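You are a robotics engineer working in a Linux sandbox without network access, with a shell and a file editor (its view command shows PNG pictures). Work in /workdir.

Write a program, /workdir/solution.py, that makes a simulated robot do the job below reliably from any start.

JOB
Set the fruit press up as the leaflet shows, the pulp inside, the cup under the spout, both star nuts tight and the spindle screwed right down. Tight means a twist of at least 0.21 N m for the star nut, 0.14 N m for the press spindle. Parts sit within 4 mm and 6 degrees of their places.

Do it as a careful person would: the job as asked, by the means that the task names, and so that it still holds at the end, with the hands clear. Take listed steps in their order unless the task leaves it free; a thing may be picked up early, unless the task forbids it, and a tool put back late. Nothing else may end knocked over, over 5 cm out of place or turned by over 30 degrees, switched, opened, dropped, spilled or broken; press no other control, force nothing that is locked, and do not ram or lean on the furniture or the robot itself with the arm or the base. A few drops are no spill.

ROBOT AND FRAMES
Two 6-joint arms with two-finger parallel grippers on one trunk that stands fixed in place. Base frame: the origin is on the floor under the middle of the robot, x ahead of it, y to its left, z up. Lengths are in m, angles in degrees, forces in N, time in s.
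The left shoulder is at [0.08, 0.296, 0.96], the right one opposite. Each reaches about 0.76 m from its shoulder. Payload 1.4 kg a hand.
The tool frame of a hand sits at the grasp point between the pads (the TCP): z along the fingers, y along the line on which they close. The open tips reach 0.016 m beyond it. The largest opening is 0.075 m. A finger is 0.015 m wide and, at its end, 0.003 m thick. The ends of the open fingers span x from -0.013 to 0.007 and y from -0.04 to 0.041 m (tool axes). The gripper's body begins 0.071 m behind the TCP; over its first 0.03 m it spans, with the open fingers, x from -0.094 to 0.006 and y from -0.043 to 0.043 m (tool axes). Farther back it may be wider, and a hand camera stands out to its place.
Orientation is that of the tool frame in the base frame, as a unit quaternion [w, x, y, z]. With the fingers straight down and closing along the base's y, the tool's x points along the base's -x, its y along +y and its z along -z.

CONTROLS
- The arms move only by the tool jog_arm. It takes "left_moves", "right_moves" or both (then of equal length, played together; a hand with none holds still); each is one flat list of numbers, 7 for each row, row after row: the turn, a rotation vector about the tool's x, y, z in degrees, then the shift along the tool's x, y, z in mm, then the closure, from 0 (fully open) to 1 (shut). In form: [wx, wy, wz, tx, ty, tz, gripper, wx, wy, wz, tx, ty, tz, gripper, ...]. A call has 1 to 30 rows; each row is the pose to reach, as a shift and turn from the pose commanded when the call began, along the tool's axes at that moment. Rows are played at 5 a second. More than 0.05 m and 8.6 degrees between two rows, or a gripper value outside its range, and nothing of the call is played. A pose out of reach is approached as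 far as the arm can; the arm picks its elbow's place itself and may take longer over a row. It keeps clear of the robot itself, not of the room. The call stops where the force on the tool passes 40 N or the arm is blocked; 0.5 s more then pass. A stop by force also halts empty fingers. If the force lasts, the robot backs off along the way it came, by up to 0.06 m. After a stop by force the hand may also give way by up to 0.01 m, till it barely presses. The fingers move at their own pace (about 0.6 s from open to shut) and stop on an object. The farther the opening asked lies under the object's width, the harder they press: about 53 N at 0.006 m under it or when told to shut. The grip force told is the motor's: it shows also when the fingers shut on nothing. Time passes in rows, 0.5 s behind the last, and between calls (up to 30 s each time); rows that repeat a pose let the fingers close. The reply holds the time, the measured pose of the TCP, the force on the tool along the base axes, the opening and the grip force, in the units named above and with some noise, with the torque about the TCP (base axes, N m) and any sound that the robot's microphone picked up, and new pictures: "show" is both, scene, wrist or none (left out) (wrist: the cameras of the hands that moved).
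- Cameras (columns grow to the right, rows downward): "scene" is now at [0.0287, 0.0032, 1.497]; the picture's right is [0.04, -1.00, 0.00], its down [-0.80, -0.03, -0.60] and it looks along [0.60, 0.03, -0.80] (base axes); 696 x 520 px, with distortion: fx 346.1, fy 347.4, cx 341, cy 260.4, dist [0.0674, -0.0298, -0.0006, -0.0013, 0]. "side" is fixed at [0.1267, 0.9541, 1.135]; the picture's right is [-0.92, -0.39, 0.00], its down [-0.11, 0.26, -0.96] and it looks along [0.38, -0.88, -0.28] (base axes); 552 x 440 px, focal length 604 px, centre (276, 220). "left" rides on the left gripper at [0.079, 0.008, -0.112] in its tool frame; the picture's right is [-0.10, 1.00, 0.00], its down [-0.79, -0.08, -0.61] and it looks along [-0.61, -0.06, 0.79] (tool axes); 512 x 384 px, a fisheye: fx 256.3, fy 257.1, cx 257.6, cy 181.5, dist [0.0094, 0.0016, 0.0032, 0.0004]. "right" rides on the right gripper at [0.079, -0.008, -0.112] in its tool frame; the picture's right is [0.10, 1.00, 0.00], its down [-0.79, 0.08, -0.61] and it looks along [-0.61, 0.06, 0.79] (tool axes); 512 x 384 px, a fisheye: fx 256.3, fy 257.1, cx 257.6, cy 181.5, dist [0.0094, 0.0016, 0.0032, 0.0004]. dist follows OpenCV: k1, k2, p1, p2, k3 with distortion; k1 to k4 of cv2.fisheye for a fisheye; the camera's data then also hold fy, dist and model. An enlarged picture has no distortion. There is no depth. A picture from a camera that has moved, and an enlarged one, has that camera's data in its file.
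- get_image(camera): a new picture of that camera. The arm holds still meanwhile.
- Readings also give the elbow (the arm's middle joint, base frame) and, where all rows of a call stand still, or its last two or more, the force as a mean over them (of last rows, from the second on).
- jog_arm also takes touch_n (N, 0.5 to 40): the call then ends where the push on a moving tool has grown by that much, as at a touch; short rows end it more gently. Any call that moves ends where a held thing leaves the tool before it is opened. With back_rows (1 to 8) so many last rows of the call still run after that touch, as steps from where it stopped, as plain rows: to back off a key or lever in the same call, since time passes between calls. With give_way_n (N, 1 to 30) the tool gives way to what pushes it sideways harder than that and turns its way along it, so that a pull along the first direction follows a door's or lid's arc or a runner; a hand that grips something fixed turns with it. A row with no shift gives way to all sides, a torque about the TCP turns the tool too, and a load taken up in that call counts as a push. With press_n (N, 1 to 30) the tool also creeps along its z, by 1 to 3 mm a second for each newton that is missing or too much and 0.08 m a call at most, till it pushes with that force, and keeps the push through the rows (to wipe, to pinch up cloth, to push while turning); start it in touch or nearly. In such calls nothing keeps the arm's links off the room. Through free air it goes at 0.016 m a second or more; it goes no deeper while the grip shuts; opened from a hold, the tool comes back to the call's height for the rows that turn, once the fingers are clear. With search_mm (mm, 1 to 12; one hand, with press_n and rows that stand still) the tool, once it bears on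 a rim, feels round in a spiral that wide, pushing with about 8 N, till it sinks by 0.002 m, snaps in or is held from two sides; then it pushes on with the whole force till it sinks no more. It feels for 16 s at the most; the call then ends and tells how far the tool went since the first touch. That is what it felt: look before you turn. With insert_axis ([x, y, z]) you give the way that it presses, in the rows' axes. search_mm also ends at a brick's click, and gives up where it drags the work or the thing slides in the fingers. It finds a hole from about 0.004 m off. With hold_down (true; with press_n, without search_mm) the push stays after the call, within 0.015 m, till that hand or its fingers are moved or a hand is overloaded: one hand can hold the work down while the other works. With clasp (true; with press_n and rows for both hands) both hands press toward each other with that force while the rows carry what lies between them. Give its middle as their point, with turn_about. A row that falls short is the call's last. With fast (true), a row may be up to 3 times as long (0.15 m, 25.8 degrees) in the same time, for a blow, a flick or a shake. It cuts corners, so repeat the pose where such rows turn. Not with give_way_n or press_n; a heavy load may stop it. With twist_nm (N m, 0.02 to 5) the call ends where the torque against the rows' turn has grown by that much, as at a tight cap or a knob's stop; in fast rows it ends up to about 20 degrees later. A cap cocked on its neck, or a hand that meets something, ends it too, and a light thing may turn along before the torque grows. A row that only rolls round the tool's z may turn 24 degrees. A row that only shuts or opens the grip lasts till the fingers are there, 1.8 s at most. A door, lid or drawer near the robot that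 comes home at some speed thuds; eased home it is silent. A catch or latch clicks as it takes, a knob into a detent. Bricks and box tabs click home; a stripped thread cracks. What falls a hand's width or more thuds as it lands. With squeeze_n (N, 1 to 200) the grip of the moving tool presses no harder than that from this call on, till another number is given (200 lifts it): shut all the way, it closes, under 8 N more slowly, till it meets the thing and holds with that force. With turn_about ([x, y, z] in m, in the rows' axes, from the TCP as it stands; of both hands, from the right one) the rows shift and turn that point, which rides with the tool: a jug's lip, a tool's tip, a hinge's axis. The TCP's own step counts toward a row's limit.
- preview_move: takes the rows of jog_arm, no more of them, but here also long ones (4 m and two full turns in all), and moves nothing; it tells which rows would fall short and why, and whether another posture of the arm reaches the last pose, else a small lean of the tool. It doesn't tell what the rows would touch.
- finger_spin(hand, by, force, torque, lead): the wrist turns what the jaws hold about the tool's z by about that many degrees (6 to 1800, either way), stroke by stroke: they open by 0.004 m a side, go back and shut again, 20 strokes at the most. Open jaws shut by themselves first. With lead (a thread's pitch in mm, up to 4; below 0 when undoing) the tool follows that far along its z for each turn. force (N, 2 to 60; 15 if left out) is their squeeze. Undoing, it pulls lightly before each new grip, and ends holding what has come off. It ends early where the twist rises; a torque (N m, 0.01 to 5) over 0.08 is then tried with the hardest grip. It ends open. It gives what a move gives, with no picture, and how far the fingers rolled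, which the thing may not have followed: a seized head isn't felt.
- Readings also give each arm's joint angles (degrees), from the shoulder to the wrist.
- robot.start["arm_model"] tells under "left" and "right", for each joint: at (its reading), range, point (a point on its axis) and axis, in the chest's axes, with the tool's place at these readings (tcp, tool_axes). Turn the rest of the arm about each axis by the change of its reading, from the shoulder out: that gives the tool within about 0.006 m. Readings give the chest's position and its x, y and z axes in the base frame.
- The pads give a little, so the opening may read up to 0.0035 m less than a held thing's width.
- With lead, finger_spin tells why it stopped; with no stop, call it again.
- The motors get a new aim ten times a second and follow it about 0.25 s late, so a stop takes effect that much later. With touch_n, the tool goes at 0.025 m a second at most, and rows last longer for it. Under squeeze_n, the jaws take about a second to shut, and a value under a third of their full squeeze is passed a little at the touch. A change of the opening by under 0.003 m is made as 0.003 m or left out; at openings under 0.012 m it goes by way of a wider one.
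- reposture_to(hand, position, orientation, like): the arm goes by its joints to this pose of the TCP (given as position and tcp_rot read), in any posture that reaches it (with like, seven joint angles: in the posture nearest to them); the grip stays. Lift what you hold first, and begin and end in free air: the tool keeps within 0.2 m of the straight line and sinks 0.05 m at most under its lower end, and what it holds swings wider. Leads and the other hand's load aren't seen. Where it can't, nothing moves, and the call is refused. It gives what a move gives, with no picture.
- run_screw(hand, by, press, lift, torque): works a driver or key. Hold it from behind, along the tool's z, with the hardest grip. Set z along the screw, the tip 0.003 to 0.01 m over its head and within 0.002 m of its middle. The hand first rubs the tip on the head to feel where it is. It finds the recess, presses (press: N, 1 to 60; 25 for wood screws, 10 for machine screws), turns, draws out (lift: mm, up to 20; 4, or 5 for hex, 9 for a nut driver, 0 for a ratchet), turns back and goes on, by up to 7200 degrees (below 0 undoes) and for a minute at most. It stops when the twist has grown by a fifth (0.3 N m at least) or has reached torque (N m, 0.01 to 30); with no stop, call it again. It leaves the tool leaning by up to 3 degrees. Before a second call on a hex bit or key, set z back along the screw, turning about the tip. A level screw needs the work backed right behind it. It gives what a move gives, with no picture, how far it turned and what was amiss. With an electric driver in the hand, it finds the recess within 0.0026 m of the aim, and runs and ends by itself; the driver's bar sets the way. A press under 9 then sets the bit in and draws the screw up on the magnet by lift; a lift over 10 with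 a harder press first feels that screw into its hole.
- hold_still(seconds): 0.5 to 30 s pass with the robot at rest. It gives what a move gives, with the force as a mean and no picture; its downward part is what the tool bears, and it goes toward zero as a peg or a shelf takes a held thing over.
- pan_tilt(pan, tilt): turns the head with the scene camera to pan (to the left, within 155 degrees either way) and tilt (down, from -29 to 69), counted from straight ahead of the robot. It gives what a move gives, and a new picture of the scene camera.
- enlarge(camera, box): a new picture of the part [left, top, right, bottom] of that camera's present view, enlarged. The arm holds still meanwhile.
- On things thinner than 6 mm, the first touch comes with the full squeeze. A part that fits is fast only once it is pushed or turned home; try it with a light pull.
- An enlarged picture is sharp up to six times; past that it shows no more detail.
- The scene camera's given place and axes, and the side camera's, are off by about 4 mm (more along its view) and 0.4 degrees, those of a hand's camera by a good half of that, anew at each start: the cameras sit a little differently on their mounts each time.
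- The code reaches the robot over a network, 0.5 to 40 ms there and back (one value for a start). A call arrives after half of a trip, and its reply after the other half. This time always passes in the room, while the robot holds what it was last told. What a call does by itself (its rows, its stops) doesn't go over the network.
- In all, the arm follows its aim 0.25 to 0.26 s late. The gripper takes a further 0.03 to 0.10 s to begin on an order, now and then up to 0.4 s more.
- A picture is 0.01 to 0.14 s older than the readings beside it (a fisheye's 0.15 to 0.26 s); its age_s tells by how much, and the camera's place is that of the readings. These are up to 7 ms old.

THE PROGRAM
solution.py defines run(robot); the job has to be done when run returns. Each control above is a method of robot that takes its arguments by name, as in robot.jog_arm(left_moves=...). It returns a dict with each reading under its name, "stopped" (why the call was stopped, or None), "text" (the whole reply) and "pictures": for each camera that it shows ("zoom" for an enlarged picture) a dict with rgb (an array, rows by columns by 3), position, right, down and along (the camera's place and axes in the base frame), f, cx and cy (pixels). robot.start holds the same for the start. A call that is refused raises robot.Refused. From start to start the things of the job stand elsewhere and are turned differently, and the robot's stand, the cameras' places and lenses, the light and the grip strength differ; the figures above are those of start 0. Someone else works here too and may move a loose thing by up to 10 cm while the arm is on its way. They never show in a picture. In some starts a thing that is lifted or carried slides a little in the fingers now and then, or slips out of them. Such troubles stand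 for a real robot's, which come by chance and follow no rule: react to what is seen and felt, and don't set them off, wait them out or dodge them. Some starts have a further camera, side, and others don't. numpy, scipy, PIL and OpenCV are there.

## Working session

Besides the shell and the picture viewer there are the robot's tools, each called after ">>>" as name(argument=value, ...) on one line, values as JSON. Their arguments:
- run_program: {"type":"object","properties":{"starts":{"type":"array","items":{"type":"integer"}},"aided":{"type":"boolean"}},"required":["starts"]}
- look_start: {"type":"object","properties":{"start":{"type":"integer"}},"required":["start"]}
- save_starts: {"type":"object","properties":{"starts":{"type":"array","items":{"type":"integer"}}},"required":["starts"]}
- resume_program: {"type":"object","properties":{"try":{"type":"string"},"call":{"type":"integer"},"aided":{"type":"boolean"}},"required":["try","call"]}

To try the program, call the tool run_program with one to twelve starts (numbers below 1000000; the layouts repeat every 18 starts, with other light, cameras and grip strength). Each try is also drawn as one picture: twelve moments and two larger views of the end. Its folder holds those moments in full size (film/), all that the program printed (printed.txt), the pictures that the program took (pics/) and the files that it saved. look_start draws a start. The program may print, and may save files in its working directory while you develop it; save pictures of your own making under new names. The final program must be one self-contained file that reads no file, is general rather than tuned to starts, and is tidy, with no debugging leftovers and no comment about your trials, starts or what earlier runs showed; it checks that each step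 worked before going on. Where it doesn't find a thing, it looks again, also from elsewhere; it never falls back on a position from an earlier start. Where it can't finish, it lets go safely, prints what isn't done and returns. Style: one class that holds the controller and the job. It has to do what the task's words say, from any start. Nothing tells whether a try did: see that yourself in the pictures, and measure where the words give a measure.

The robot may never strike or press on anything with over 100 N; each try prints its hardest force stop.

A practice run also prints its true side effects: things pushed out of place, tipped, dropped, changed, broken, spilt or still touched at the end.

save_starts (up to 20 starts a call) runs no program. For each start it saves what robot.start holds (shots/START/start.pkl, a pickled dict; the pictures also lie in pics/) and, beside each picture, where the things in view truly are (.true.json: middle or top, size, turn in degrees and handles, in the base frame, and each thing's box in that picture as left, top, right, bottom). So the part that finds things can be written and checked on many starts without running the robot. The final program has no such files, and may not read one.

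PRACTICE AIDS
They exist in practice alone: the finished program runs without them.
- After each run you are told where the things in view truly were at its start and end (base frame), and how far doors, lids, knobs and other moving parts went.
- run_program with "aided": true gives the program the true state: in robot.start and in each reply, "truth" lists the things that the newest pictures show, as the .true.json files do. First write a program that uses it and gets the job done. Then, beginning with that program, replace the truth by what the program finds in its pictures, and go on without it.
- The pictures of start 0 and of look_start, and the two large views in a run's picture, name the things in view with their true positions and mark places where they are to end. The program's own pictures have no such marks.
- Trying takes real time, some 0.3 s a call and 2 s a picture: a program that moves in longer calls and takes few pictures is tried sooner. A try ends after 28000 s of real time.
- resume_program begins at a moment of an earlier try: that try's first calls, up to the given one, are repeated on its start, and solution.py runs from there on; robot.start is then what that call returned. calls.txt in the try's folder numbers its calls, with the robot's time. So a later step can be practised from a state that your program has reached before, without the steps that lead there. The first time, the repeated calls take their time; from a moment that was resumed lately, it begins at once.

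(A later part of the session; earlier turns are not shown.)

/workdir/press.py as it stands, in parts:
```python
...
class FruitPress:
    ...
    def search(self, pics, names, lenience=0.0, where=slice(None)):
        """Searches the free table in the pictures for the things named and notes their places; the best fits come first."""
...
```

>>> run_program(starts=[23,25,26,27,28,29,30,31,32,33,34,35], aided=true)

```text
start 23: the program ran to its end; ended at 2295 s after 1235 calls; force stops 0; side effects: none; picture: runs/024_start23/film.png
truly, at the start (base frame, m): press base middle [0.418, -0.101, 0.838], turned -90.0 degrees; oak stave middle [0.331, 0.21, 0.791], turned -89.0 degrees; oak stave middle [0.332, 0.174, 0.791], turned -89.0 degrees; oak stave middle [0.333, 0.138, 0.791], turned -89.0 degrees; oak stave middle [0.333, 0.102, 0.791], turned -89.0 degrees; oak stave middle [0.334, 0.066, 0.791], turned -89.0 degrees; oak stave middle [0.383, 0.211, 0.791], turned -89.0 degrees; oak stave middle [0.384, 0.175, 0.791], turned -89.0 degrees; oak stave middle [0.385, 0.139, 0.791], turned -89.0 degrees; oak stave middle [0.385, 0.103, 0.791], turned -89.0 degrees; oak stave middle [0.386, 0.067, 0.791], turned -89.0 degrees; strainer dish middle [0.416, -0.397, 0.749], turned 171.0 degrees; apple pulp parcel middle [0.536, 0.064, 0.767], turned 50.0 degrees; top hoop middle [0.554, -0.293, 0.748], turned -93.0 degrees; pressing plate middle [0.415, -0.277, 0.757], turned -100.0 degrees; cross beam middle [0.273, -0.313, 0.752], turned -88.0 degrees
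truly, at the end (base frame, m): press base middle [0.419, -0.101, 0.838], turned -90.0 degrees; oak stave middle [0.496, -0.085, 0.837], turned -72.0 degrees; oak stave middle [0.479, -0.06, 0.837], turned -36.0 degrees; oak stave middle [0.448, -0.151, 0.837], turned 0.0 degrees; oak stave middle [0.449, -0.05, 0.837], turned -1.0 degrees; oak stave middle [0.497, -0.117, 0.837], turned -108.0 degrees; oak stave middle [0.4, -0.116, 0.837], turned -72.0 degrees; oak stave middle [0.401, -0.085, 0.837], turned -108.0 degrees; oak stave middle [0.419, -0.06, 0.837], turned -145.0 degrees; oak stave middle [0.419, -0.142, 0.837], turned 144.0 degrees; oak stave middle [0.478, -0.142, 0.837], turned -144.0 degrees; strainer dish middle [0.448, -0.101, 0.801], turned -159.0 degrees; apple pulp parcel middle [0.451, -0.097, 0.823], turned 35.0 degrees; top hoop middle [0.449, -0.101, 0.878], turned -93.0 degrees; pressing plate middle [0.447, -0.103, 0.867], turned -88.0 degrees; cross beam middle [0.448, -0.101, 0.92], turned 89.0 degrees
Trying again: the stave4 does not go in.
Trying again: the stave4 does not go in.
Trying again: the stave9 does not go in.
Trying again: the stave9 does not go in.
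Trying again: the stave7 does not go in.
Trying again: the stave7 does not go in.
Trying again: the nut1 is not where it was.
The press is set up.

start 25: the program ran to its end; ended at 907 s after 487 calls; force stops 0; side effects: none; picture: runs/024_start25/film.png
truly, at the start (base frame, m): press base middle [0.48, -0.101, 0.838], turned -89.0 degrees; oak stave middle [0.361, 0.206, 0.791], turned -77.0 degrees; oak stave middle [0.369, 0.171, 0.791], turned -77.0 degrees; oak stave middle [0.377, 0.136, 0.791], turned -77.0 degrees; oak stave middle [0.386, 0.101, 0.791], turned -77.0 degrees; oak stave middle [0.394, 0.066, 0.791], turned -77.0 degrees; oak stave middle [0.412, 0.218, 0.791], turned -77.0 degrees; oak stave middle [0.42, 0.183, 0.791], turned -77.0 degrees; oak stave middle [0.428, 0.148, 0.791], turned -77.0 degrees; oak stave middle [0.436, 0.113, 0.791], turned -77.0 degrees; oak stave middle [0.444, 0.078, 0.791], turned -77.0 degrees; strainer dish middle [0.509, -0.432, 0.749], turned -82.0 degrees; apple pulp parcel middle [0.565, 0.283, 0.767], turned 102.0 degrees; top hoop middle [0.593, -0.3, 0.748], turned -84.0 degrees; pressing plate middle [0.441, -0.283, 0.757], turned 84.0 degrees; cross beam middle [0.35, -0.34, 0.752], turned -91.0 degrees
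truly, at the end (base frame, m): press base middle [0.48, -0.101, 0.838], turned -89.0 degrees; oak stave middle [0.509, -0.05, 0.837], turned 2.0 degrees; oak stave middle [0.51, -0.151, 0.837], turned -179.0 degrees; oak stave middle [0.54, -0.14, 0.837], turned -143.0 degrees; oak stave middle [0.539, -0.059, 0.837], turned -35.0 degrees; oak stave middle [0.558, -0.115, 0.837], turned -107.0 degrees; oak stave middle [0.481, -0.142, 0.837], turned -35.0 degrees; oak stave middle [0.462, -0.117, 0.837], turned -70.0 degrees; oak stave middle [0.435, 0.149, 0.791], turned -79.0 degrees; oak stave middle [0.442, 0.114, 0.791], turned -79.0 degrees; oak stave middle [0.557, -0.084, 0.837], turned -71.0 degrees; strainer dish middle [0.51, -0.101, 0.801], turned -55.0 degrees; apple pulp parcel middle [0.509, -0.097, 0.823], turned 102.0 degrees; top hoop middle [0.593, -0.3, 0.748], turned -84.0 degrees; pressing plate middle [0.441, -0.283, 0.757], turned 84.0 degrees; cross beam middle [0.35, -0.34, 0.752], turned -91.0 degrees
Trying again: the press is not where it was.
Trying again: the stave5 does not go in.
Trying again: the rack is not where it was.
Trying again: the rack is not where it was.
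Trying again: the rack is not where it was.
Trying again: the rack is not where it was.
Trying again: the rack is not where it was.
Trying again: the rack is not where it was.
Trying again: the rack is not where it was.
Trying again: the rack is not where it was.
Stopped: too many attempts have failed. Not done: the staves, the hoop, the pressing plate, the cross beam, the first star nut, the second star nut, the spindle, the cup.

start 26: the program ran to its end; ended at 1554 s after 723 calls; force stops 0; side effects: none; picture: runs/024_start26/film.png
truly, at the start (base frame, m): press base middle [0.437, 0.013, 0.838], turned -89.0 degrees; oak stave middle [0.332, 0.353, 0.791], turned -95.0 degrees; oak stave middle [0.329, 0.317, 0.791], turned -95.0 degrees; oak stave middle [0.326, 0.281, 0.791], turned -95.0 degrees; oak stave middle [0.323, 0.245, 0.791], turned -95.0 degrees; oak stave middle [0.32, 0.21, 0.791], turned -95.0 degrees; oak stave middle [0.384, 0.349, 0.791], turned -95.0 degrees; oak stave middle [0.381, 0.313, 0.791], turned -95.0 degrees; oak stave middle [0.378, 0.277, 0.791], turned -95.0 degrees; oak stave middle [0.375, 0.241, 0.791], turned -95.0 degrees; oak stave middle [0.372, 0.205, 0.791], turned -95.0 degrees; strainer dish middle [0.43, -0.37, 0.749], turned 176.0 degrees; apple pulp parcel middle [0.616, 0.097, 0.767], turned -79.0 degrees; top hoop middle [0.554, -0.206, 0.748], turned -86.0 degrees; pressing plate middle [0.409, -0.186, 0.757], turned -98.0 degrees; cross beam middle [0.314, -0.262, 0.752], turned -86.0 degrees
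truly, at the end (base frame, m): press base middle [0.437, 0.013, 0.838], turned -89.0 degrees; oak stave middle [0.514, 0.03, 0.837], turned 109.0 degrees; oak stave middle [0.496, 0.055, 0.837], turned 145.0 degrees; oak stave middle [0.436, 0.054, 0.837], turned -142.0 degrees; oak stave middle [0.468, -0.037, 0.837], turned -179.0 degrees; oak stave middle [0.515, -0.001, 0.837], turned -106.0 degrees; oak stave middle [0.497, -0.026, 0.837], turned -142.0 degrees; oak stave middle [0.438, -0.028, 0.837], turned 145.0 degrees; oak stave middle [0.418, 0.028, 0.837], turned 73.0 degrees; oak stave middle [0.419, -0.003, 0.837], turned -71.0 degrees; oak stave middle [0.466, 0.064, 0.837], turned -179.0 degrees; strainer dish middle [0.468, 0.014, 0.801], turned -155.0 degrees; apple pulp parcel middle [0.468, 0.016, 0.823], turned -48.0 degrees; top hoop middle [0.466, 0.014, 0.878], turned -45.0 degrees; pressing plate middle [0.465, 0.013, 0.867], turned -83.0 degrees; cross beam middle [0.467, 0.013, 0.92], turned -89.0 degrees
The press is set up.

start 27: the program ran to its end; ended at 1857 s after 917 calls; force stops 0; side effects: none; picture: runs/024_start27/film.png
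truly, at the start (base frame, m): press base middle [0.446, 0.067, 0.838], turned -91.0 degrees; oak stave middle [0.345, 0.407, 0.791], turned -83.0 degrees; oak stave middle [0.349, 0.372, 0.791], turned -83.0 degrees; oak stave middle [0.353, 0.336, 0.791], turned -83.0 degrees; oak stave middle [0.357, 0.3, 0.791], turned -83.0 degrees; oak stave middle [0.361, 0.264, 0.791], turned -83.0 degrees; oak stave middle [0.397, 0.413, 0.791], turned -83.0 degrees; oak stave middle [0.401, 0.378, 0.791], turned -83.0 degrees; oak stave middle [0.405, 0.342, 0.791], turned -83.0 degrees; oak stave middle [0.409, 0.306, 0.791], turned -83.0 degrees; oak stave middle [0.413, 0.27, 0.791], turned -83.0 degrees; strainer dish middle [0.428, -0.34, 0.749], turned 43.0 degrees; apple pulp parcel middle [0.272, 0.304, 0.767], turned 5.0 degrees; top hoop middle [0.589, -0.151, 0.748], turned 163.0 degrees; pressing plate middle [0.425, -0.15, 0.757], turned -104.0 degrees; cross beam middle [0.306, -0.233, 0.752], turned -92.0 degrees
truly, at the end (base frame, m): press base middle [0.446, 0.067, 0.838], turned -91.0 degrees; oak stave middle [0.525, 0.08, 0.837], turned 106.0 degrees; oak stave middle [0.507, 0.106, 0.837], turned 143.0 degrees; oak stave middle [0.428, 0.083, 0.837], turned 71.0 degrees; oak stave middle [0.475, 0.015, 0.837], turned 179.0 degrees; oak stave middle [0.478, 0.116, 0.837], turned 178.0 degrees; oak stave middle [0.505, 0.025, 0.837], turned -145.0 degrees; oak stave middle [0.446, 0.026, 0.837], turned 144.0 degrees; oak stave middle [0.524, 0.049, 0.837], turned -109.0 degrees; oak stave middle [0.428, 0.051, 0.837], turned -73.0 degrees; oak stave middle [0.448, 0.108, 0.837], turned 34.0 degrees; strainer dish middle [0.476, 0.066, 0.801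], turned 113.0 degrees; apple pulp parcel middle [0.474, 0.068, 0.823], turned 36.0 degrees; top hoop middle [0.476, 0.066, 0.878], turned -168.0 degrees; pressing plate middle [0.474, 0.065, 0.867], turned -92.0 degrees; cross beam middle [0.476, 0.066, 0.92], turned -91.0 degrees
Trying again: the parcel is not between the fingers.
The press is set up.

start 28: the program ran to its end; ended at 413 s after 197 calls; force stops 0; side effects: none; picture: runs/024_start28/film.png
truly, at the start (base frame, m): press base middle [0.45, -0.051, 0.838], turned -98.0 degrees; oak stave middle [0.276, 0.262, 0.791], turned -90.0 degrees; oak stave middle [0.276, 0.226, 0.791], turned -90.0 degrees; oak stave middle [0.277, 0.19, 0.791], turned -90.0 degrees; oak stave middle [0.277, 0.154, 0.791], turned -90.0 degrees; oak stave middle [0.277, 0.118, 0.791], turned -90.0 degrees; oak stave middle [0.328, 0.263, 0.791], turned -90.0 degrees; oak stave middle [0.328, 0.227, 0.791], turned -90.0 degrees; oak stave middle [0.329, 0.191, 0.791], turned -90.0 degrees; oak stave middle [0.329, 0.155, 0.791], turned -90.0 degrees; oak stave middle [0.329, 0.119, 0.791], turned -90.0 degrees; strainer dish middle [0.328, -0.385, 0.749], turned -95.0 degrees; apple pulp parcel middle [0.524, 0.145, 0.767], turned -157.0 degrees; top hoop middle [0.493, -0.278, 0.748], turned -101.0 degrees; pressing plate middle [0.328, -0.241, 0.757], turned 88.0 degrees; cross beam middle [0.244, -0.3, 0.752], turned -87.0 degrees
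truly, at the end (base frame, m): press base middle [0.45, -0.051, 0.838], turned -98.0 degrees; oak stave middle [0.276, 0.262, 0.791], turned -90.0 degrees; oak stave middle [0.276, 0.226, 0.791], turned -90.0 degrees; oak stave middle [0.277, 0.19, 0.791], turned -90.0 degrees; oak stave middle [0.277, 0.154, 0.791], turned -90.0 degrees; oak stave middle [0.277, 0.118, 0.791], turned -90.0 degrees; oak stave middle [0.328, 0.263, 0.791], turned -90.0 degrees; oak stave middle [0.328, 0.227, 0.791], turned -90.0 degrees; oak stave middle [0.329, 0.191, 0.791], turned -90.0 degrees; oak stave middle [0.329, 0.155, 0.791], turned -90.0 degrees; oak stave middle [0.329, 0.119, 0.791], turned -90.0 degrees; strainer dish middle [0.479, -0.056, 0.801], turned -42.0 degrees; apple pulp parcel middle [0.535, 0.119, 0.767], turned -168.0 degrees; top hoop middle [0.493, -0.278, 0.748], turned -101.0 degrees; pressing plate middle [0.328, -0.241, 0.757], turned 88.0 degrees; cross beam middle [0.244, -0.3, 0.752], turned -87.0 degrees
Trying again: the strainer is not between the fingers.
Trying again: the parcel slipped out of the fingers.
Trying again: the parcel is not between the fingers.
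Trying again: the parcel is not between the fingers.
Trying again: the parcel is not between the fingers.
Trying again: the parcel is not between the fingers.
Trying again: the parcel is not between the fingers.
Trying again: the parcel is not between the fingers.
Trying again: the parcel is not between the fingers.
Stopped: too many attempts have failed. Not done: the pulp, the staves, the hoop, the pressing plate, the cross beam, the first star nut, the second star nut, the spindle, the cup.

start 29: the program ran to its end; ended at 1497 s after 703 calls; force stops 0; side effects: none; picture: runs/024_start29/film.png
truly, at the start (base frame, m): press base middle [0.429, -0.152, 0.838], turned -90.0 degrees; oak stave middle [0.322, 0.18, 0.791], turned -90.0 degrees; oak stave middle [0.322, 0.144, 0.791], turned -90.0 degrees; oak stave middle [0.321, 0.108, 0.791], turned -90.0 degrees; oak stave middle [0.321, 0.072, 0.791], turned -90.0 degrees; oak stave middle [0.321, 0.036, 0.791], turned -90.0 degrees; oak stave middle [0.374, 0.18, 0.791], turned -90.0 degrees; oak stave middle [0.374, 0.144, 0.791], turned -90.0 degrees; oak stave middle [0.373, 0.108, 0.791], turned -90.0 degrees; oak stave middle [0.373, 0.072, 0.791], turned -90.0 degrees; oak stave middle [0.373, 0.036, 0.791], turned -90.0 degrees; strainer dish middle [0.45, -0.499, 0.749], turned 37.0 degrees; apple pulp parcel middle [0.5, 0.049, 0.767], turned -10.0 degrees; top hoop middle [0.535, -0.35, 0.748], turned -90.0 degrees; pressing plate middle [0.397, -0.339, 0.757], turned -93.0 degrees; cross beam middle [0.294, -0.431, 0.752], turned 104.0 degrees
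truly, at the end (base frame, m): press base middle [0.429, -0.152, 0.838], turned -90.0 degrees; oak stave middle [0.428, -0.111, 0.837], turned -144.0 degrees; oak stave middle [0.458, -0.102, 0.837], turned -179.0 degrees; oak stave middle [0.459, -0.203, 0.837], turned -180.0 degrees; oak stave middle [0.488, -0.111, 0.837], turned 144.0 degrees; oak stave middle [0.507, -0.136, 0.837], turned -72.0 degrees; oak stave middle [0.41, -0.137, 0.837], turned -108.0 degrees; oak stave middle [0.411, -0.168, 0.837], turned 109.0 degrees; oak stave middle [0.429, -0.193, 0.837], turned 144.0 degrees; oak stave middle [0.488, -0.193, 0.837], turned -144.0 degrees; oak stave middle [0.507, -0.167, 0.837], turned -108.0 degrees; strainer dish middle [0.458, -0.152, 0.801], turned 78.0 degrees; apple pulp parcel middle [0.456, -0.152, 0.823], turned -39.0 degrees; top hoop middle [0.459, -0.152, 0.878], turned -75.0 degrees; pressing plate middle [0.458, -0.154, 0.867], turned -88.0 degrees; cross beam middle [0.458, -0.152, 0.92], turned 90.0 degrees
The press is set up.

start 30: the program ran to its end; ended at 1666 s after 779 calls; force stops 0; side effects: none; picture: runs/024_start30/film.png
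truly, at the start (base frame, m): press base middle [0.428, 0.038, 0.838], turned -89.0 degrees; oak stave middle [0.306, 0.35, 0.791], turned -87.0 degrees; oak stave middle [0.307, 0.314, 0.791], turned -87.0 degrees; oak stave middle [0.309, 0.278, 0.791], turned -87.0 degrees; oak stave middle [0.311, 0.242, 0.791], turned -87.0 degrees; oak stave middle [0.313, 0.206, 0.791], turned -87.0 degrees; oak stave middle [0.358, 0.353, 0.791], turned -87.0 degrees; oak stave middle [0.359, 0.317, 0.791], turned -87.0 degrees; oak stave middle [0.361, 0.281, 0.791], turned -87.0 degrees; oak stave middle [0.363, 0.245, 0.791], turned -87.0 degrees; oak stave middle [0.365, 0.209, 0.791], turned -87.0 degrees; strainer dish middle [0.357, -0.321, 0.749], turned 106.0 degrees; apple pulp parcel middle [0.459, 0.226, 0.767], turned -105.0 degrees; top hoop middle [0.501, -0.153, 0.748], turned -96.0 degrees; pressing plate middle [0.345, -0.155, 0.757], turned -96.0 degrees; cross beam middle [0.23, -0.214, 0.752], turned 87.0 degrees
truly, at the end (base frame, m): press base middle [0.428, 0.038, 0.838], turned -88.0 degrees; oak stave middle [0.487, 0.081, 0.837], turned 146.0 degrees; oak stave middle [0.428, 0.079, 0.837], turned 38.0 degrees; oak stave middle [0.46, -0.011, 0.837], turned -179.0 degrees; oak stave middle [0.457, 0.09, 0.837], turned -179.0 degrees; oak stave middle [0.507, 0.025, 0.837], turned -107.0 degrees; oak stave middle [0.429, -0.003, 0.837], turned 146.0 degrees; oak stave middle [0.41, 0.053, 0.837], turned 73.0 degrees; oak stave middle [0.411, 0.023, 0.837], turned -72.0 degrees; oak stave middle [0.506, 0.056, 0.837], turned -70.0 degrees; oak stave middle [0.489, -0.001, 0.837], turned -143.0 degrees; strainer dish middle [0.458, 0.038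, 0.801], turned 164.0 degrees; apple pulp parcel middle [0.458, 0.041, 0.823], turned 152.0 degrees; top hoop middle [0.459, 0.038, 0.878], turned -75.0 degrees; pressing plate middle [0.457, 0.037, 0.867], turned -139.0 degrees; cross beam middle [0.458, 0.039, 0.92], turned 91.0 degrees
The press is set up.

start 31: the program ran to its end; ended at 1118 s after 576 calls; force stops 0; side effects: none; picture: runs/024_start31/film.png
truly, at the start (base frame, m): press base middle [0.379, -0.142, 0.838], turned -94.0 degrees; oak stave middle [0.325, 0.216, 0.791], turned -114.0 degrees; oak stave middle [0.31, 0.183, 0.791], turned -114.0 degrees; oak stave middle [0.296, 0.151, 0.791], turned -114.0 degrees; oak stave middle [0.281, 0.118, 0.791], turned -114.0 degrees; oak stave middle [0.266, 0.085, 0.791], turned -114.0 degrees; oak stave middle [0.372, 0.195, 0.791], turned -114.0 degrees; oak stave middle [0.358, 0.162, 0.791], turned -114.0 degrees; oak stave middle [0.343, 0.129, 0.791], turned -114.0 degrees; oak stave middle [0.328, 0.096, 0.791], turned -114.0 degrees; oak stave middle [0.313, 0.064, 0.791], turned -114.0 degrees; strainer dish middle [0.346, -0.459, 0.749], turned -90.0 degrees; apple pulp parcel middle [0.55, -0.167, 0.767], turned 39.0 degrees; top hoop middle [0.517, -0.385, 0.748], turned -106.0 degrees; pressing plate middle [0.358, -0.328, 0.757], turned -88.0 degrees; cross beam middle [0.244, -0.462, 0.752], turned -101.0 degrees
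truly, at the end (base frame, m): press base middle [0.379, -0.143, 0.838], turned -94.0 degrees; oak stave middle [0.362, -0.125, 0.837], turned 68.0 degrees; oak stave middle [0.376, -0.184, 0.837], turned 140.0 degrees; oak stave middle [0.456, -0.163, 0.837], turned -112.0 degrees; oak stave middle [0.458, -0.133, 0.837], turned -77.0 degrees; oak stave middle [0.413, -0.094, 0.837], turned 175.0 degrees; oak stave middle [0.36, -0.157, 0.837], turned 104.0 degrees; oak stave middle [0.383, -0.102, 0.837], turned -149.0 degrees; oak stave middle [0.436, -0.188, 0.837], turned -148.0 degrees; oak stave middle [0.442, -0.106, 0.837], turned 139.0 degrees; oak stave middle [0.405, -0.195, 0.837], turned 175.0 degrees; strainer dish middle [0.408, -0.145, 0.801], turned -52.0 degrees; apple pulp parcel middle [0.407, -0.146, 0.823], turned 94.0 degrees; top hoop middle [0.408, -0.145, 0.878], turned -95.0 degrees; pressing plate middle [0.406, -0.145, 0.867], turned -87.0 degrees; cross beam middle [0.409, -0.145, 0.92], turned 86.0 degrees
Trying again: the plate is not where it was.
Trying again: the arm is blocked.
Trying again: the arm is blocked.
Trying again: the arm is blocked.
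Trying again: the arm is blocked.
Trying again: the arm is blocked.
Trying again: the arm is blocked.
Trying again: the arm is blocked.
Trying again: the arm is blocked.
Stopped: too many attempts have failed. Not done: the second star nut, the spindle, the cup.

start 32: the program ran to its end; ended at 787 s after 423 calls; force stops 0; side effects: none; picture: runs/024_start32/film.png
truly, at the start (base frame, m): press base middle [0.475, -0.1, 0.838], turned -90.0 degrees; oak stave middle [0.373, 0.202, 0.791], turned -91.0 degrees; oak stave middle [0.373, 0.166, 0.791], turned -91.0 degrees; oak stave middle [0.372, 0.13, 0.791], turned -91.0 degrees; oak stave middle [0.372, 0.094, 0.791], turned -91.0 degrees; oak stave middle [0.371, 0.058, 0.791], turned -91.0 degrees; oak stave middle [0.425, 0.201, 0.791], turned -91.0 degrees; oak stave middle [0.425, 0.165, 0.791], turned -91.0 degrees; oak stave middle [0.424, 0.129, 0.791], turned -91.0 degrees; oak stave middle [0.424, 0.093, 0.791], turned -91.0 degrees; oak stave middle [0.423, 0.057, 0.791], turned -91.0 degrees; strainer dish middle [0.445, -0.526, 0.749], turned 53.0 degrees; apple pulp parcel middle [0.403, 0.298, 0.767], turned -124.0 degrees; top hoop middle [0.582, -0.296, 0.748], turned -86.0 degrees; pressing plate middle [0.434, -0.314, 0.757], turned -82.0 degrees; cross beam middle [0.336, -0.339, 0.752], turned -89.0 degrees
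truly, at the end (base frame, m): press base middle [0.475, -0.1, 0.838], turned -90.0 degrees; oak stave middle [0.374, 0.202, 0.791], turned -91.0 degrees; oak stave middle [0.535, -0.141, 0.837], turned -144.0 degrees; oak stave middle [0.51, -0.378, 0.744], turned 147.0 degrees; oak stave middle [0.553, -0.116, 0.837], turned -108.0 degrees; oak stave middle [0.535, -0.059, 0.837], turned -36.0 degrees; oak stave middle [0.426, 0.201, 0.791], turned -91.0 degrees; oak stave middle [0.425, 0.165, 0.791], turned -91.0 degrees; oak stave middle [0.425, 0.129, 0.791], turned -91.0 degrees; oak stave middle [0.425, 0.093, 0.791], turned -91.0 degrees; oak stave middle [0.553, -0.084, 0.837], turned -72.0 degrees; strainer dish middle [0.504, -0.1, 0.801], turned 94.0 degrees; apple pulp parcel middle [0.504, -0.099, 0.823], turned -64.0 degrees; top hoop middle [0.582, -0.296, 0.748], turned -86.0 degrees; pressing plate middle [0.434, -0.314, 0.757], turned -82.0 degrees; cross beam middle [0.336, -0.339, 0.752], turned -89.0 degrees
Trying again: the stave2 does not go in.
Trying again: the stave2 does not go in.
Trying again: the stave2 is not where it was.
Trying again: the stave1 is not between the fingers.
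Trying again: the stave1 is not where it was.
Trying again: the stave1 is not where it was.
Trying again: the stave1 is not where it was.
Trying again: the stave1 is not where it was.
Trying again: the stave1 is not where it was.
Trying again: the stave1 is not where it was.
Trying again: the stave1 is not where it was.
Stopped: too many attempts have failed. Not done: the staves, the hoop, the pressing plate, the cross beam, the first star nut, the second star nut, the spindle, the cup.

start 33: the program ran to its end; ended at 1424 s after 745 calls; force stops 0; side effects: none; picture: runs/024_start33/film.png
truly, at the start (base frame, m): press base middle [0.604, 0.007, 0.838], turned -96.0 degrees; oak stave middle [0.434, 0.307, 0.791], turned -90.0 degrees; oak stave middle [0.434, 0.271, 0.791], turned -90.0 degrees; oak stave middle [0.434, 0.235, 0.791], turned -90.0 degrees; oak stave middle [0.434, 0.199, 0.791], turned -90.0 degrees; oak stave middle [0.434, 0.163, 0.791], turned -90.0 degrees; oak stave middle [0.486, 0.307, 0.791], turned -90.0 degrees; oak stave middle [0.486, 0.271, 0.791], turned -90.0 degrees; oak stave middle [0.486, 0.235, 0.791], turned -90.0 degrees; oak stave middle [0.486, 0.199, 0.791], turned -90.0 degrees; oak stave middle [0.486, 0.163, 0.791], turned -90.0 degrees; strainer dish middle [0.499, -0.404, 0.749], turned -45.0 degrees; apple pulp parcel middle [0.48, 0.463, 0.767], turned 47.0 degrees; top hoop middle [0.646, -0.191, 0.748], turned -89.0 degrees; pressing plate middle [0.516, -0.25, 0.757], turned -95.0 degrees; cross beam middle [0.386, -0.311, 0.752], turned 79.0 degrees
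truly, at the end (base frame, m): press base middle [0.604, 0.007, 0.838], turned -96.0 degrees; oak stave middle [0.587, 0.024, 0.837], turned -114.0 degrees; oak stave middle [0.608, 0.047, 0.837], turned -150.0 degrees; oak stave middle [0.639, 0.054, 0.837], turned 173.0 degrees; oak stave middle [0.659, -0.04, 0.837], turned -151.0 degrees; oak stave middle [0.668, 0.041, 0.837], turned -42.0 degrees; oak stave middle [0.6, -0.034, 0.837], turned 138.0 degrees; oak stave middle [0.628, -0.047, 0.837], turned -6.0 degrees; oak stave middle [0.584, -0.007, 0.837], turned -79.0 degrees; oak stave middle [0.68, -0.017, 0.837], turned -114.0 degrees; oak stave middle [0.683, 0.014, 0.837], turned -78.0 degrees; strainer dish middle [0.633, 0.003, 0.801], turned -23.0 degrees; apple pulp parcel middle [0.632, 0.002, 0.823], turned 26.0 degrees; top hoop middle [0.634, 0.003, 0.878], turned -113.0 degrees; pressing plate middle [0.633, 0.002, 0.867], turned -36.0 degrees; cross beam middle [0.634, 0.004, 0.92], turned 84.0 degrees
Trying again: the nut1 is not seen in its place.
Trying again: the nut1 is not where it was.
Trying again: the nut1 is not seen in its place.
Trying again: no grip takes the nut1 to its place.
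Trying again: no grip takes the nut1 to its place.
Trying again: no grip takes the nut1 to its place.
Trying again: no grip takes the nut1 to its place.
Trying again: no grip takes the nut1 to its place.
Stopped: too many attempts have failed. Not done: the second star nut, the spindle, the cup.

start 34: the program ran to its end; ended at 1706 s after 803 calls; force stops 0; side effects: none; picture: runs/024_start34/film.png
truly, at the start (base frame, m): press base middle [0.517, -0.084, 0.838], turned -89.0 degrees; oak stave middle [0.334, 0.232, 0.791], turned -68.0 degrees; oak stave middle [0.347, 0.199, 0.791], turned -68.0 degrees; oak stave middle [0.361, 0.166, 0.791], turned -68.0 degrees; oak stave middle [0.375, 0.132, 0.791], turned -68.0 degrees; oak stave middle [0.388, 0.099, 0.791], turned -68.0 degrees; oak stave middle [0.382, 0.252, 0.791], turned -68.0 degrees; oak stave middle [0.396, 0.219, 0.791], turned -68.0 degrees; oak stave middle [0.409, 0.185, 0.791], turned -68.0 degrees; oak stave middle [0.423, 0.152, 0.791], turned -68.0 degrees; oak stave middle [0.436, 0.119, 0.791], turned -68.0 degrees; strainer dish middle [0.659, -0.494, 0.749], turned -5.0 degrees; apple pulp parcel middle [0.536, 0.096, 0.767], turned 163.0 degrees; top hoop middle [0.604, -0.309, 0.748], turned -101.0 degrees; pressing plate middle [0.459, -0.281, 0.757], turned 8.0 degrees; cross beam middle [0.315, -0.422, 0.752], turned 85.0 degrees
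truly, at the end (base frame, m): press base middle [0.517, -0.084, 0.838], turned -89.0 degrees; oak stave middle [0.517, -0.043, 0.837], turned -144.0 degrees; oak stave middle [0.548, -0.134, 0.837], turned -180.0 degrees; oak stave middle [0.577, -0.124, 0.837], turned -143.0 degrees; oak stave middle [0.576, -0.042, 0.837], turned -35.0 degrees; oak stave middle [0.595, -0.098, 0.837], turned -107.0 degrees; oak stave middle [0.546, -0.033, 0.837], turned 1.0 degrees; oak stave middle [0.518, -0.125, 0.837], turned -35.0 degrees; oak stave middle [0.499, -0.1, 0.837], turned -71.0 degrees; oak stave middle [0.499, -0.069, 0.837], turned -107.0 degrees; oak stave middle [0.595, -0.067, 0.837], turned -71.0 degrees; strainer dish middle [0.546, -0.084, 0.801], turned 28.0 degrees; apple pulp parcel middle [0.546, -0.084, 0.823], turned 148.0 degrees; top hoop middle [0.547, -0.084, 0.878], turned -86.0 degrees; pressing plate middle [0.546, -0.086, 0.867], turned 11.0 degrees; cross beam middle [0.546, -0.083, 0.92], turned 91.0 degrees
Trying again: the nut0 is not seen in its place.
Trying again: the nut0 is not where it was.
Trying again: the nut0 is not to be found.
Trying again: the nut0 is not to be found.
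Trying again: the nut0 is not to be found.
Trying again: the nut0 is not to be found.
Trying again: the nut0 is not to be found.
Trying again: the nut0 is not to be found.
Stopped: too many attempts have failed. Not done: the first star nut, the second star nut, the spindle, the cup.

start 35: the program ran to its end; ended at 1997 s after 999 calls; force stops 3, the hardest at 40 N; side effects: none; picture: runs/024_start35/film.png
truly, at the start (base frame, m): press base middle [0.436, -0.061, 0.838], turned -94.0 degrees; oak stave middle [0.353, 0.257, 0.791], turned -114.0 degrees; oak stave middle [0.338, 0.224, 0.791], turned -114.0 degrees; oak stave middle [0.323, 0.191, 0.791], turned -114.0 degrees; oak stave middle [0.308, 0.158, 0.791], turned -114.0 degrees; oak stave middle [0.293, 0.125, 0.791], turned -114.0 degrees; oak stave middle [0.4, 0.235, 0.791], turned -114.0 degrees; oak stave middle [0.385, 0.202, 0.791], turned -114.0 degrees; oak stave middle [0.37, 0.17, 0.791], turned -114.0 degrees; oak stave middle [0.355, 0.137, 0.791], turned -114.0 degrees; oak stave middle [0.341, 0.104, 0.791], turned -114.0 degrees; strainer dish middle [0.413, -0.423, 0.749], turned 78.0 degrees; apple pulp parcel middle [0.602, 0.292, 0.767], turned -160.0 degrees; top hoop middle [0.538, -0.267, 0.748], turned -93.0 degrees; pressing plate middle [0.393, -0.24, 0.757], turned -84.0 degrees; cross beam middle [0.303, -0.358, 0.752], turned -96.0 degrees
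truly, at the end (base frame, m): press base middle [0.515, -0.039, 0.838], turned -95.0 degrees; oak stave middle [0.578, -0.004, 0.837], turned 139.0 degrees; oak stave middle [0.498, -0.021, 0.837], turned -113.0 degrees; oak stave middle [0.512, -0.08, 0.837], turned 139.0 degrees; oak stave middle [0.591, -0.061, 0.837], turned -113.0 degrees; oak stave middle [0.549, 0.009, 0.837], turned 175.0 degrees; oak stave middle [0.495, -0.053, 0.837], turned 103.0 degrees; oak stave middle [0.594, -0.03, 0.837], turned 103.0 degrees; oak stave middle [0.519, 0.002, 0.837], turned -150.0 degrees; oak stave middle [0.571, -0.085, 0.837], turned -149.0 degrees; oak stave middle [0.54, -0.091, 0.837], turned 175.0 degrees; strainer dish middle [0.546, -0.041, 0.801], turned 112.0 degrees; apple pulp parcel middle [0.548, -0.041, 0.823], turned -166.0 degrees; top hoop middle [0.545, -0.041, 0.878], turned -60.0 degrees; pressing plate middle [0.543, -0.041, 0.867], turned 134.0 degrees; cross beam middle [0.544, -0.042, 0.92], turned 85.0 degrees
Trying again: the stave4 does not go in.
Trying again: the press is not where it was.
Trying again: the press is not where it was.
Trying again: the press is not where it was.
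Trying again: the press is not where it was.
Trying again: the press is not where it was.
Trying again: the press is not where it was.
Trying again: the press is not where it was.
Trying again: the press is not where it was.
The press is set up.
```

```bash
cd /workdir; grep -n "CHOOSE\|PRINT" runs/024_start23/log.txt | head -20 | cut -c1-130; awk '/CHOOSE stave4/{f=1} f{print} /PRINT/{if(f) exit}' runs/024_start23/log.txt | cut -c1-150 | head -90
```

```text
16:[37 99s] CHOOSE strainer -> seat right tilt 10 w 7.5 drop 12.5 via (0, 0, 35) effort 1.5 at 415.8 -398.0
41:[57 134s] CHOOSE parcel -> seat left tilt 30 w 59 drop 0 via (0, 0, 35) effort 0.9 at 534.6 63.9
65:[82 182s] CHOOSE stave0 -> slot5 left tilt 42 w 9 drop 0 via (0, 28, 36) effort 1.5 at 327.4 209.0
90:[104 251s] CHOOSE stave1 -> slot6 left tilt 24 w 9 drop 0 via (0, 28, 36) effort 1.8 at 329.2 175.9
116:[128 295s] CHOOSE stave2 -> slot2 left tilt 60 w 9 drop 0 via (0, 0, 100) effort 1.4 at 331.2 140.6
152:[156 350s] CHOOSE stave3 -> slot7 left tilt 60 w 9 drop 0 via (0, 0, 100) effort 1.1 at 331.9 103.4
233:[212 443s] CHOOSE stave4 -> slot4 right tilt 30 w 9 drop 0 via (0, 28, 36) effort 0.9 at 333.2 66.7
325:PRINT Trying again: the stave4 does not go in. 
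410:PRINT Trying again: the stave4 does not go in. 
420:[352 657s] CHOOSE stave4 -> slot4 right tilt 24 w 9 drop 0 via (0, 28, 36) effort 0.9 at 425.1 -381.2
443:[375 695s] CHOOSE stave9 -> slot3 right tilt 18 w 9 drop 0 via (0, 28, 36) effort 1.0 at 387.3 68.0
529:PRINT Trying again: the stave9 does not go in. 
610:PRINT Trying again: the stave9 does not go in. 
621:[528 916s] CHOOSE stave9 -> slot3 right tilt 18 w 9 drop 0 via (0, 28, 36) effort 0.8 at 421.9 -387.2
645:[549 950s] CHOOSE stave8 -> slot1 right tilt 36 w 9 drop 0 via (0, 28, 36) effort 0.8 at 388.7 102.1
670:[575 996s] CHOOSE stave7 -> slot8 right tilt 36 w 9 drop 0 via (0, 28, 36) effort 0.9 at 387.5 137.9
755:PRINT Trying again: the stave7 does not go in. 
835:PRINT Trying again: the stave7 does not go in. 
845:[706 1193s] CHOOSE stave7 -> slot8 right tilt 30 w 9 drop 0 via (0, 28, 36) effort 0.8 at 477.9 -471.8
868:[727 1228s] CHOOSE stave5 -> slot0 left tilt 30 w 9 drop 0 via (0, 28, 36) effort 0.9 at 384.3 212.1
[212 443s] CHOOSE stave4 -> slot4 right tilt 30 w 9 drop 0 via (0, 28, 36) effort 0.9 at 333.2 66.7
[216 459s]   measure rack 0.91/0.84 1.8 0.5 0.8 0.4 0.1 0.2
[216 459s]   looked TRUTH stave4 0.6 -1.0 0.1 tilt 0 est 0.5 off 1.6 -0.1 -0.7
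[217 461s]   glide 1.5 -1.2 -16.4 err 1.1 0.6 3.0 -0.2 -0.3 0.0 F -1.7 1.2 2.8 
[218 463s]   glide -1.1 -0.6 -31.1 err 0.5 0.5 0.8 0.3 -0.4 -0.3 F 1.1 -0.8 3.6 
[219 465s]   close 1 gap 8.3 37.9
[222 472s]   measure stave4 0.73/0.65 -0.7 -0.0 0.3 -0.1 0.6 1.0
[222 472s]   measure stave4 0.87/0.73 -0.5 0.9 -1.1 -1.4 0.8 2.2
[222 472s]   held 0.4 0.3 1.3 0.2 1.0 0.4 TRUTH stave4 5.5 -0.1 -1.4 tilt 0 est 1.6 off 1.6 -0.1 -0.7
[224 474s]   base right True share 0.75 moved 1.6 -0.0 0.1 0.0 -0.1 -0.2 | base 0.6 0.3 0.1 -0.1
[224 474s]   measure stave4 0.83/0.69 0.1 -0.3 -0.2 0.0 -0.0 0.1
[224 474s]   held 0.4 0.3 1.1 0.2 0.8 0.4 TRUTH stave4 3.3 0.1 -1.2 tilt 1 est 0.3 off 1.0 -0.5 -0.8
[226 478s]   glide -1.1 2.3 -4.2 err 1.2 -1.6 -0.2 -0.2 -0.1 -0.2 F 4.9 0.0 1.9 
[227 478s]   base right True share 0.72 moved -0.1 0.2 -0.1 0.0 -0.0 0.0 | base -0.0 0.0 0.0 0.0
[227 478s]   measure stave4 0.76/0.66 -0.2 -0.3 0.1 0.0 0.0 0.0
[227 478s]   measure stave4 0.78/0.68 -0.5 -1.2 1.2 0.8 -0.3 0.0
[227 478s]   held 0.5 0.3 1.0 0.2 0.8 0.3 TRUTH stave4 2.4 0.4 -2.3 tilt 1 est 0.2 off 1.0 -0.5 -0.8
[232 486s]   settle True 5 1.2 -2.1 -0.1 -0.2 -0.1 -0.2 -> 0.0 -0.5 0.2 0.3 0.2 -0.5
[233 488s]   glide -0.2 0.9 -9.2 err 0.4 -0.4 3.5 0.2 -0.1 -0.2 F -3.3 -1.2 4.6 
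[234 488s]   measure base 0.72/0.62 0.1 -0.5 -0.3 -0.1 -0.1 -0.0
[234 488s]   measure stave4 0.68/0.58 -0.0 -0.1 0.6 0.7 -0.4 0.1
[234 488s]   seen_inside False
[235 490s]   glide -0.2 0.6 5.5 err -0.8 -0.3 -1.5 0.1 0.1 -0.2 F 0.0 -0.5 -4.4 
[236 490s]   base right True share 0.71 moved 0.5 -0.1 -0.0 -0.0 -0.1 -0.0 | base 0.1 -0.0 -0.0 -0.0
[236 490s]   measure stave4 0.75/0.66 -0.2 -0.4 0.1 -0.0 -0.0 0.1
[236 490s]   measure stave4 0.79/0.69 -0.5 -1.2 1.2 0.9 -0.4 0.1
[236 490s]   held 0.5 0.3 1.1 0.3 0.8 0.5 TRUTH stave4 2.9 -0.1 -1.7 tilt 1 est 0.2 off 0.9 -0.5 -0.8
[237 492s]   settle True 1 -1.5 -0.6 -1.5 0.1 0.2 -0.1 -> 0.1 0.2 -1.2 0.2 -0.4 1.1
[238 494s]   glide 0.3 0.1 -7.7 err -0.4 -0.2 2.6 0.1 -0.0 0.0 F 1.4 -0.6 5.1 
[239 494s]   measure base 0.73/0.63 -0.2 -0.2 -0.6 0.1 -0.0 -0.0
[239 494s]   measure stave4 0.65/0.56 0.1 -0.1 0.8 0.6 -0.4 0.1
[239 494s]   seen_inside False
[241 498s]   glide 0.5 0.2 -2.2 err 0.6 0.0 2.7 0.2 -0.2 -0.3 F -9.0 -3.1 -1.2 
[242 498s]   measure base 0.73/0.62 -0.2 -0.4 -0.9 0.1 0.1 -0.1
[242 498s]   measure stave4 0.67/0.60 -0.4 -0.4 -0.2 -0.3 0.0 0.2
[242 498s]   seen_inside False
[243 500s]   glide -0.8 -1.5 6.3 err 1.3 1.5 1.9 0.1 -0.2 0.0 F -1.9 0.9 -4.4 
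[244 500s]   base right True share 0.73 moved 0.3 -0.3 0.1 -0.0 -0.0 -0.0 | base 0.1 -0.1 -0.0 -0.0
[244 500s]   measure stave4 0.71/0.63 -0.3 -0.0 0.2 0.2 0.0 0.1
[244 500s]   measure stave4 0.76/0.67 -0.5 -0.8 1.3 1.0 -0.4 0.2
[244 500s]   held 0.5 0.3 1.1 0.3 0.8 0.5 TRUTH stave4 2.1 0.2 -1.1 tilt 2 est 0.4 off 0.9 -0.5 -0.8
[245 502s]   settle True 1 0.8 1.7 2.1 0.3 -0.2 0.1 -> 0.1 -0.1 1.7 -0.1 0.3 -1.0
[246 504s]   glide -0.4 -0.0 -10.7 err -0.7 2.4 2.6 0.5 -0.1 0.1 F -2.7 -0.4 3.4 
[247 504s]   measure base 0.73/0.63 -0.4 -0.2 -0.2 0.0 0.0 0.0
[247 504s]   measure stave4 0.65/0.58 0.3 -0.2 0.6 0.6 -0.3 -0.1
[247 504s]   seen_inside False
[249 509s]   glide 1.2 -1.5 -2.3 err 0.0 1.6 2.3 0.3 -0.2 0.1 F -10.5 -1.0 -0.6 
[250 509s]   measure base 0.70/0.61 0.3 -0.6 -0.4 -0.1 -0.1 -0.0
[250 509s]   measure stave4 0.67/0.58 0.1 -0.1 0.6 0.5 -0.3 0.0
[250 509s]   seen_inside False
[251 511s]   glide 1.3 2.3 6.7 err 0.6 -0.4 0.5 -0.1 -0.3 -0.1 F -9.4 -3.2 -1.8 
[252 511s]   base right True share 0.74 moved 0.4 0.2 0.4 -0.0 -0.0 -0.0 | base 0.1 0.1 -0.0 -0.0
[252 511s]   measure stave4 0.68/0.60 0.1 -0.2 0.4 0.2 -0.2 0.1
[252 511s]   measure stave4 0.70/0.62 -0.1 -0.7 1.1 0.8 -0.4 0.1
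[252 511s]   held 0.5 0.4 1.1 0.3 0.8 0.5 TRUTH stave4 1.2 0.6 -1.8 tilt 1 est 0.5 off 0.8 -0.6 -0.8
[254 515s]   settle True 2 0.4 -0.8 0.4 0.0 -0.5 -0.0 -> -0.2 -0.4 1.1 0.1 -0.2 -0.2
[255 517s]   glide 0.6 0.6 -10.0 err -0.4 0.4 3.5 0.2 -0.0 0.2 F 1.7 0.1 7.1 
[256 517s]   measure base 0.74/0.63 -0.3 0.2 -0.8 0.0 0.0 0.1
[256 517s]   measure stave4 0.69/0.60 0.5 -0.2 0.4 0.5 -0.2 -0.2
[256 517s]   seen_inside False
[258 521s]   glide 0.6 0.8 -3.6 err -1.0 -0.9 2.5 0.1 0.0 -0.1 F -10.5 -1.7 -0.5 
[259 521s]   measure base 0.72/0.62 0.2 -0.5 -1.0 -0.0 -0.1 0.0
[259 521s]   measure stave4 0.66/0.58 0.4 -0.2 0.2 0.5 -0.1 -0.2
[259 521s]   seen_inside False
[260 523s]   glide -0.5 -4.0 6.5 err 1.8 -0.5 1.7 -0.0 0.0 0.1 F 0.7 2.4 -3.4 
[261 523s]   base right True share 0.70 moved 0.4 0.1 0.3 -0.0 -0.0 -0.0 | base 0.2 0.1 -0.1 -0.0
[261 523s]   measure stave4 0.74/0.64 0.5 -0.3 0.3 0.2 -0.3 0.0
[261 523s]   measure stave4 0.73/0.63 0.4 -0.5 0.8 0.6 -0.4 0.0
[261 523s]   held 0.5 0.4 1.0 0.3 0.7 0.5 TRUTH stave4 1.0 0.4 -1.5 tilt 1 est 0.3 off 0.5 -0.7 -0.7
[263 527s]   settle True 2 1.9 -0.9 1.7 0.2 -0.3 0.2 -> 0.5 -0.3 0.9 -0.6 -0.1 -0.6
[264 529s]   glide -0.3 -0.5 -10.0 err -1.4 -0.3 5.0 -0.0 0.2 -0.4 F 2.1 0.3 7.2 
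[265 529s]   measure base 0.74/0.63 -0.9 -0.1 -1.1 0.1 0.1 0.1
[265 529s]   measure stave4 0.78/0.68 -0.3 -0.2 0.2 0.3 -0.0 -0.0
[265 529s]   seen_inside False
[267 533s]   glide 1.5 0.7 -5.5 err -0.6 0.4 5.3 0.3 -0.2 -0.2 F -9.7 -3.2 1.0 
[268 533s]   measure base 0.74/0.63 -0.4 0.3 -1.0 0.1 -0.0 0.1
[268 533s]   measure stave4 0.75/0.66 -0.2 -0.2 0.1 0.3 0.0 -0.0
[268 533s]   seen_inside False
[269 535s]   glide 2.9 6.5 3.8 err -0.1 -0.5 1.8 -0.0 -0.2 -0.1 F -10.2 -3.7 -2.1 
[270 535s]   base right True share 0.75 moved -0.3 -0.1 -0.3 -0.0 0.0 -0.0 | base -0.2 -0.1 0.0 -0.0
[270 535s]   measure stave4 0.74/0.66 -0.5 -0.2 -0.0 0.1 0.2 -0.1
[270 535s]   measure stave4 0.73/0.65 -0.6 -0.5 0.3 0.4 0.1 -0.0
[270 535s]   held 0.5 0.3 0.9 0.3 0.7 0.5 TRUTH stave4 0.8 0.3 -1.1 tilt 1 est 0.1 off 0.7 -0.6 -0.8
[275 543s]   settle True 5 -0.2 -0.6 2.1 0.1 0.0 -0.1 -> -0.3 0.5 -0.6 0.2 0.1 0.8
[276 545s]   glide 0.0 -0.2 -8.3 err -0.2 0.6 5.4 0.3 0.3 -0.5 F 6.0 -0.6 8.3 
[277 545s]   measure base 0.76/0.64 -0.1 -0.0 -0.7 -0.1 -0.0 0.1
[277 545s]   measure stave4 0.67/0.60 0.3 -0.2 0.2 0.0 -0.1 -0.0
[277 545s]   seen_inside False
[279 550s]   glide 0.6 -0.1 -5.2 err 0.7 0.4 5.3 0.2 -0.1 -0.5 F -10.5 -1.5 1.1 
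[280 550s]   measure base 0.75/0.64 0.1 -0.2 -0.6 -0.1 -0.1 0.1
```

```bash
cd /workdir && cat > tmp/stat3.py <<'EOF'
import sys,glob,re,numpy as np
run=sys.argv[1]; kind=sys.argv[2] if len(sys.argv)>2 else 'stave'
for f in sorted(glob.glob(f'/workdir/runs/{run}_*/log.txt')):
    out=[]; cur=None
    for l in open(f):
        m=re.search(r'CHOOSE (\w+) -> (\w+) (\w+) tilt (\d+) w ([\d.]+) drop ([\d.]+)',l)
        if m: cur=None
        if m and m[1].startswith(kind): cur=dict(n=l[1:l.index(' ')],h=m[3][0]+m[4]+('e' if m[5]=='24' else ''),E=[],p=0,sh=[]); out.append(cur)
        if cur is None: continue
        t=re.search(r'held .* TRUTH \w+ (\S+) (\S+) (\S+) tilt',l)
        if t: cur['E'].append([float(x) for x in t.groups()])
        if 'held ' in l: cur['p']+=1
        t=re.search(r'measure '+kind+r'\d* ([\d.]+)/',l)
        if t: cur['sh'].append(float(t[1]))
    print(f[18:25],' '.join(f"{c['n']}{c['h']}({','.join('%.1f'%x for x in c['E'][min(2,len(c['E'])-1)])})"+('' if c['p']<=3 else '*%d'%(c['p']-2)) for c in out if c['E']))
EOF
python3 tmp/stat3.py 024; python3 tmp/crop.py 400 3 1 024_start23:222:stave 024_start23:227:stave 024_start23:236:stave 024_start23:265:stave 024_start23:270:stave 024_start23:277:base
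```

```text
start23 82l42(-0.0,-1.2,-0.5) 104l24(-1.3,-0.7,-0.0) 128l60(-0.4,0.4,-0.1)*2 156l60(-1.6,0.4,0.1)*5 212r30(2.4,0.4,-2.3)*17 352r24(0.5,-0.2,-0.6) 375r18(0.6,0.2,1.4)*17 528r18(0.5,-0.2,-1.0) 549r36(-0.4,-0.2,-0.3) 575r36(0.5,0.3,-0.1)*17 706r30(0.4,-0.2,-0.6) 727l30(0.5,-0.2,-0.6) 748l24(-0.1,0.1,-0.2)
start25 74r48e(0.2,0.7,-0.5) 99r48e(0.1,0.6,-0.6) 122r54e(-0.8,0.3,-0.6) 139r30(5.1,0.3,-1.8)*4 197r60(-0.5,0.5,-0.7)*2 226l60(-1.2,-0.6,-0.3)*3 269l48(1.5,0.2,-1.0)*11 377l48(1.4,0.5,-0.6)
start26 73l42e(-0.4,1.1,-0.2) 93r36(2.2,0.9,-0.5) 120r66(-1.6,0.9,-0.4)*2 149r60(1.5,-0.3,-0.7) 168l36(-1.0,0.7,-1.2) 187l18(-1.3,0.6,-1.7) 210l30(1.0,0.4,-0.3) 232l6(0.4,-0.3,0.2) 252l6(-0.5,-0.1,-0.4) 274l18(0.2,0.1,-0.8)
start27 98l42e(0.1,-0.6,-0.1)*2 131l30e(0.0,0.8,-0.1) 152r66(-1.8,-0.3,0.1)*2 186r66(-0.7,-0.2,-0.4)*2 217l36(-0.2,-0.4,-0.6) 239l18(-0.3,0.5,-0.7) 261l30(-1.8,0.0,-0.0) 282l30(-0.2,0.3,-0.4) 302l6(0.3,-0.6,-1.1) 321l18(0.0,0.0,-1.2)
start28 
start29 73r30e(0.6,-0.2,-1.0) 95r18(1.0,0.5,-0.9) 121r60(-0.9,0.3,-1.2) 140r60(0.6,0.2,-0.2) 159r30(-0.3,-0.3,-1.1) 178r18(0.4,0.1,-1.0) 199r36(-0.5,0.6,-0.3) 220r30(0.9,-0.7,-0.3) 242r30(-0.9,0.7,-0.0) 261r30(-0.2,-0.1,-1.4)
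start30 76l42e(0.3,-0.8,-0.5) 96r36(-0.9,0.5,-0.2) 123r66(-1.2,0.0,-0.7) 143r60(-0.9,-0.8,-0.6) 163l36(-0.1,-0.5,-0.7) 183l18(0.0,-0.3,-0.4) 204l18(0.2,-0.2,0.0) 225l30(-0.5,-0.6,-0.5) 249l6(-0.1,-0.9,-0.2) 271l18(-0.4,-0.7,-0.8)
start31 79r60(0.2,0.8,-0.8) 97r60(-0.3,0.6,-0.8) 118r18(1.0,-0.2,-0.2)*2 146r18(-0.1,0.7,-0.7) 166r24(-0.1,1.0,-0.5) 186r18(1.4,0.6,-1.3) 207r36(-0.8,0.3,-0.5)*2 232r30(0.4,0.3,-1.1) 251l30(-0.7,0.8,-0.5) 270l30(-1.1,-0.7,-1.8)
start32 77r48e(0.6,-1.2,-0.8) 98r54e(0.5,-0.8,-0.2) 117r36(-3.3,0.6,1.3)*5 177r18(0.5,0.9,-2.4)*17 318r60e(1.2,-1.3,-0.9)
start33 89r72e(-0.7,0.6,-1.2)*2 119r66e(-0.1,0.4,-0.7) 137l72e(-2.1,-0.0,0.2)*2 174l66e(-1.2,1.1,-0.2)*2 208r72(-0.4,0.7,-0.5)*3 251l54(-0.9,-0.0,-0.4) 274r66(0.7,0.9,0.2) 296l42e(-1.3,0.6,-0.9) 318l60(0.6,0.4,-0.8) 338l48(-0.4,0.3,-0.5)
start34 71r54e(0.6,-0.2,-0.9) 91r48e(-0.6,-1.0,-1.3)*2 116r60e(-0.4,-0.2,-0.4) 139r30(0.5,0.2,-0.0)*2 172l60(-1.5,0.0,-0.7)*2 199r60(0.4,-0.3,-0.3) 220l54(0.0,-0.2,-0.6)*2 252l48(0.4,-0.5,-0.8) 272r48(1.5,0.5,-1.2) 293r60(-0.7,0.1,-0.9)*2
start35 80l42(1.2,-0.4,-1.2) 103l24(0.2,0.3,-0.2) 123r60(-0.2,0.4,0.1)*11 230r60(-0.4,-0.6,-0.3) 252r30(0.3,-0.0,-0.0)*3 291r18(0.0,0.2,-0.7) 314r36(-2.0,0.9,1.2)*2 346l30(-0.5,0.3,-0.2) 368r30(-0.1,-0.0,-0.7)*2 400r30(0.2,0.0,-0.2)
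```

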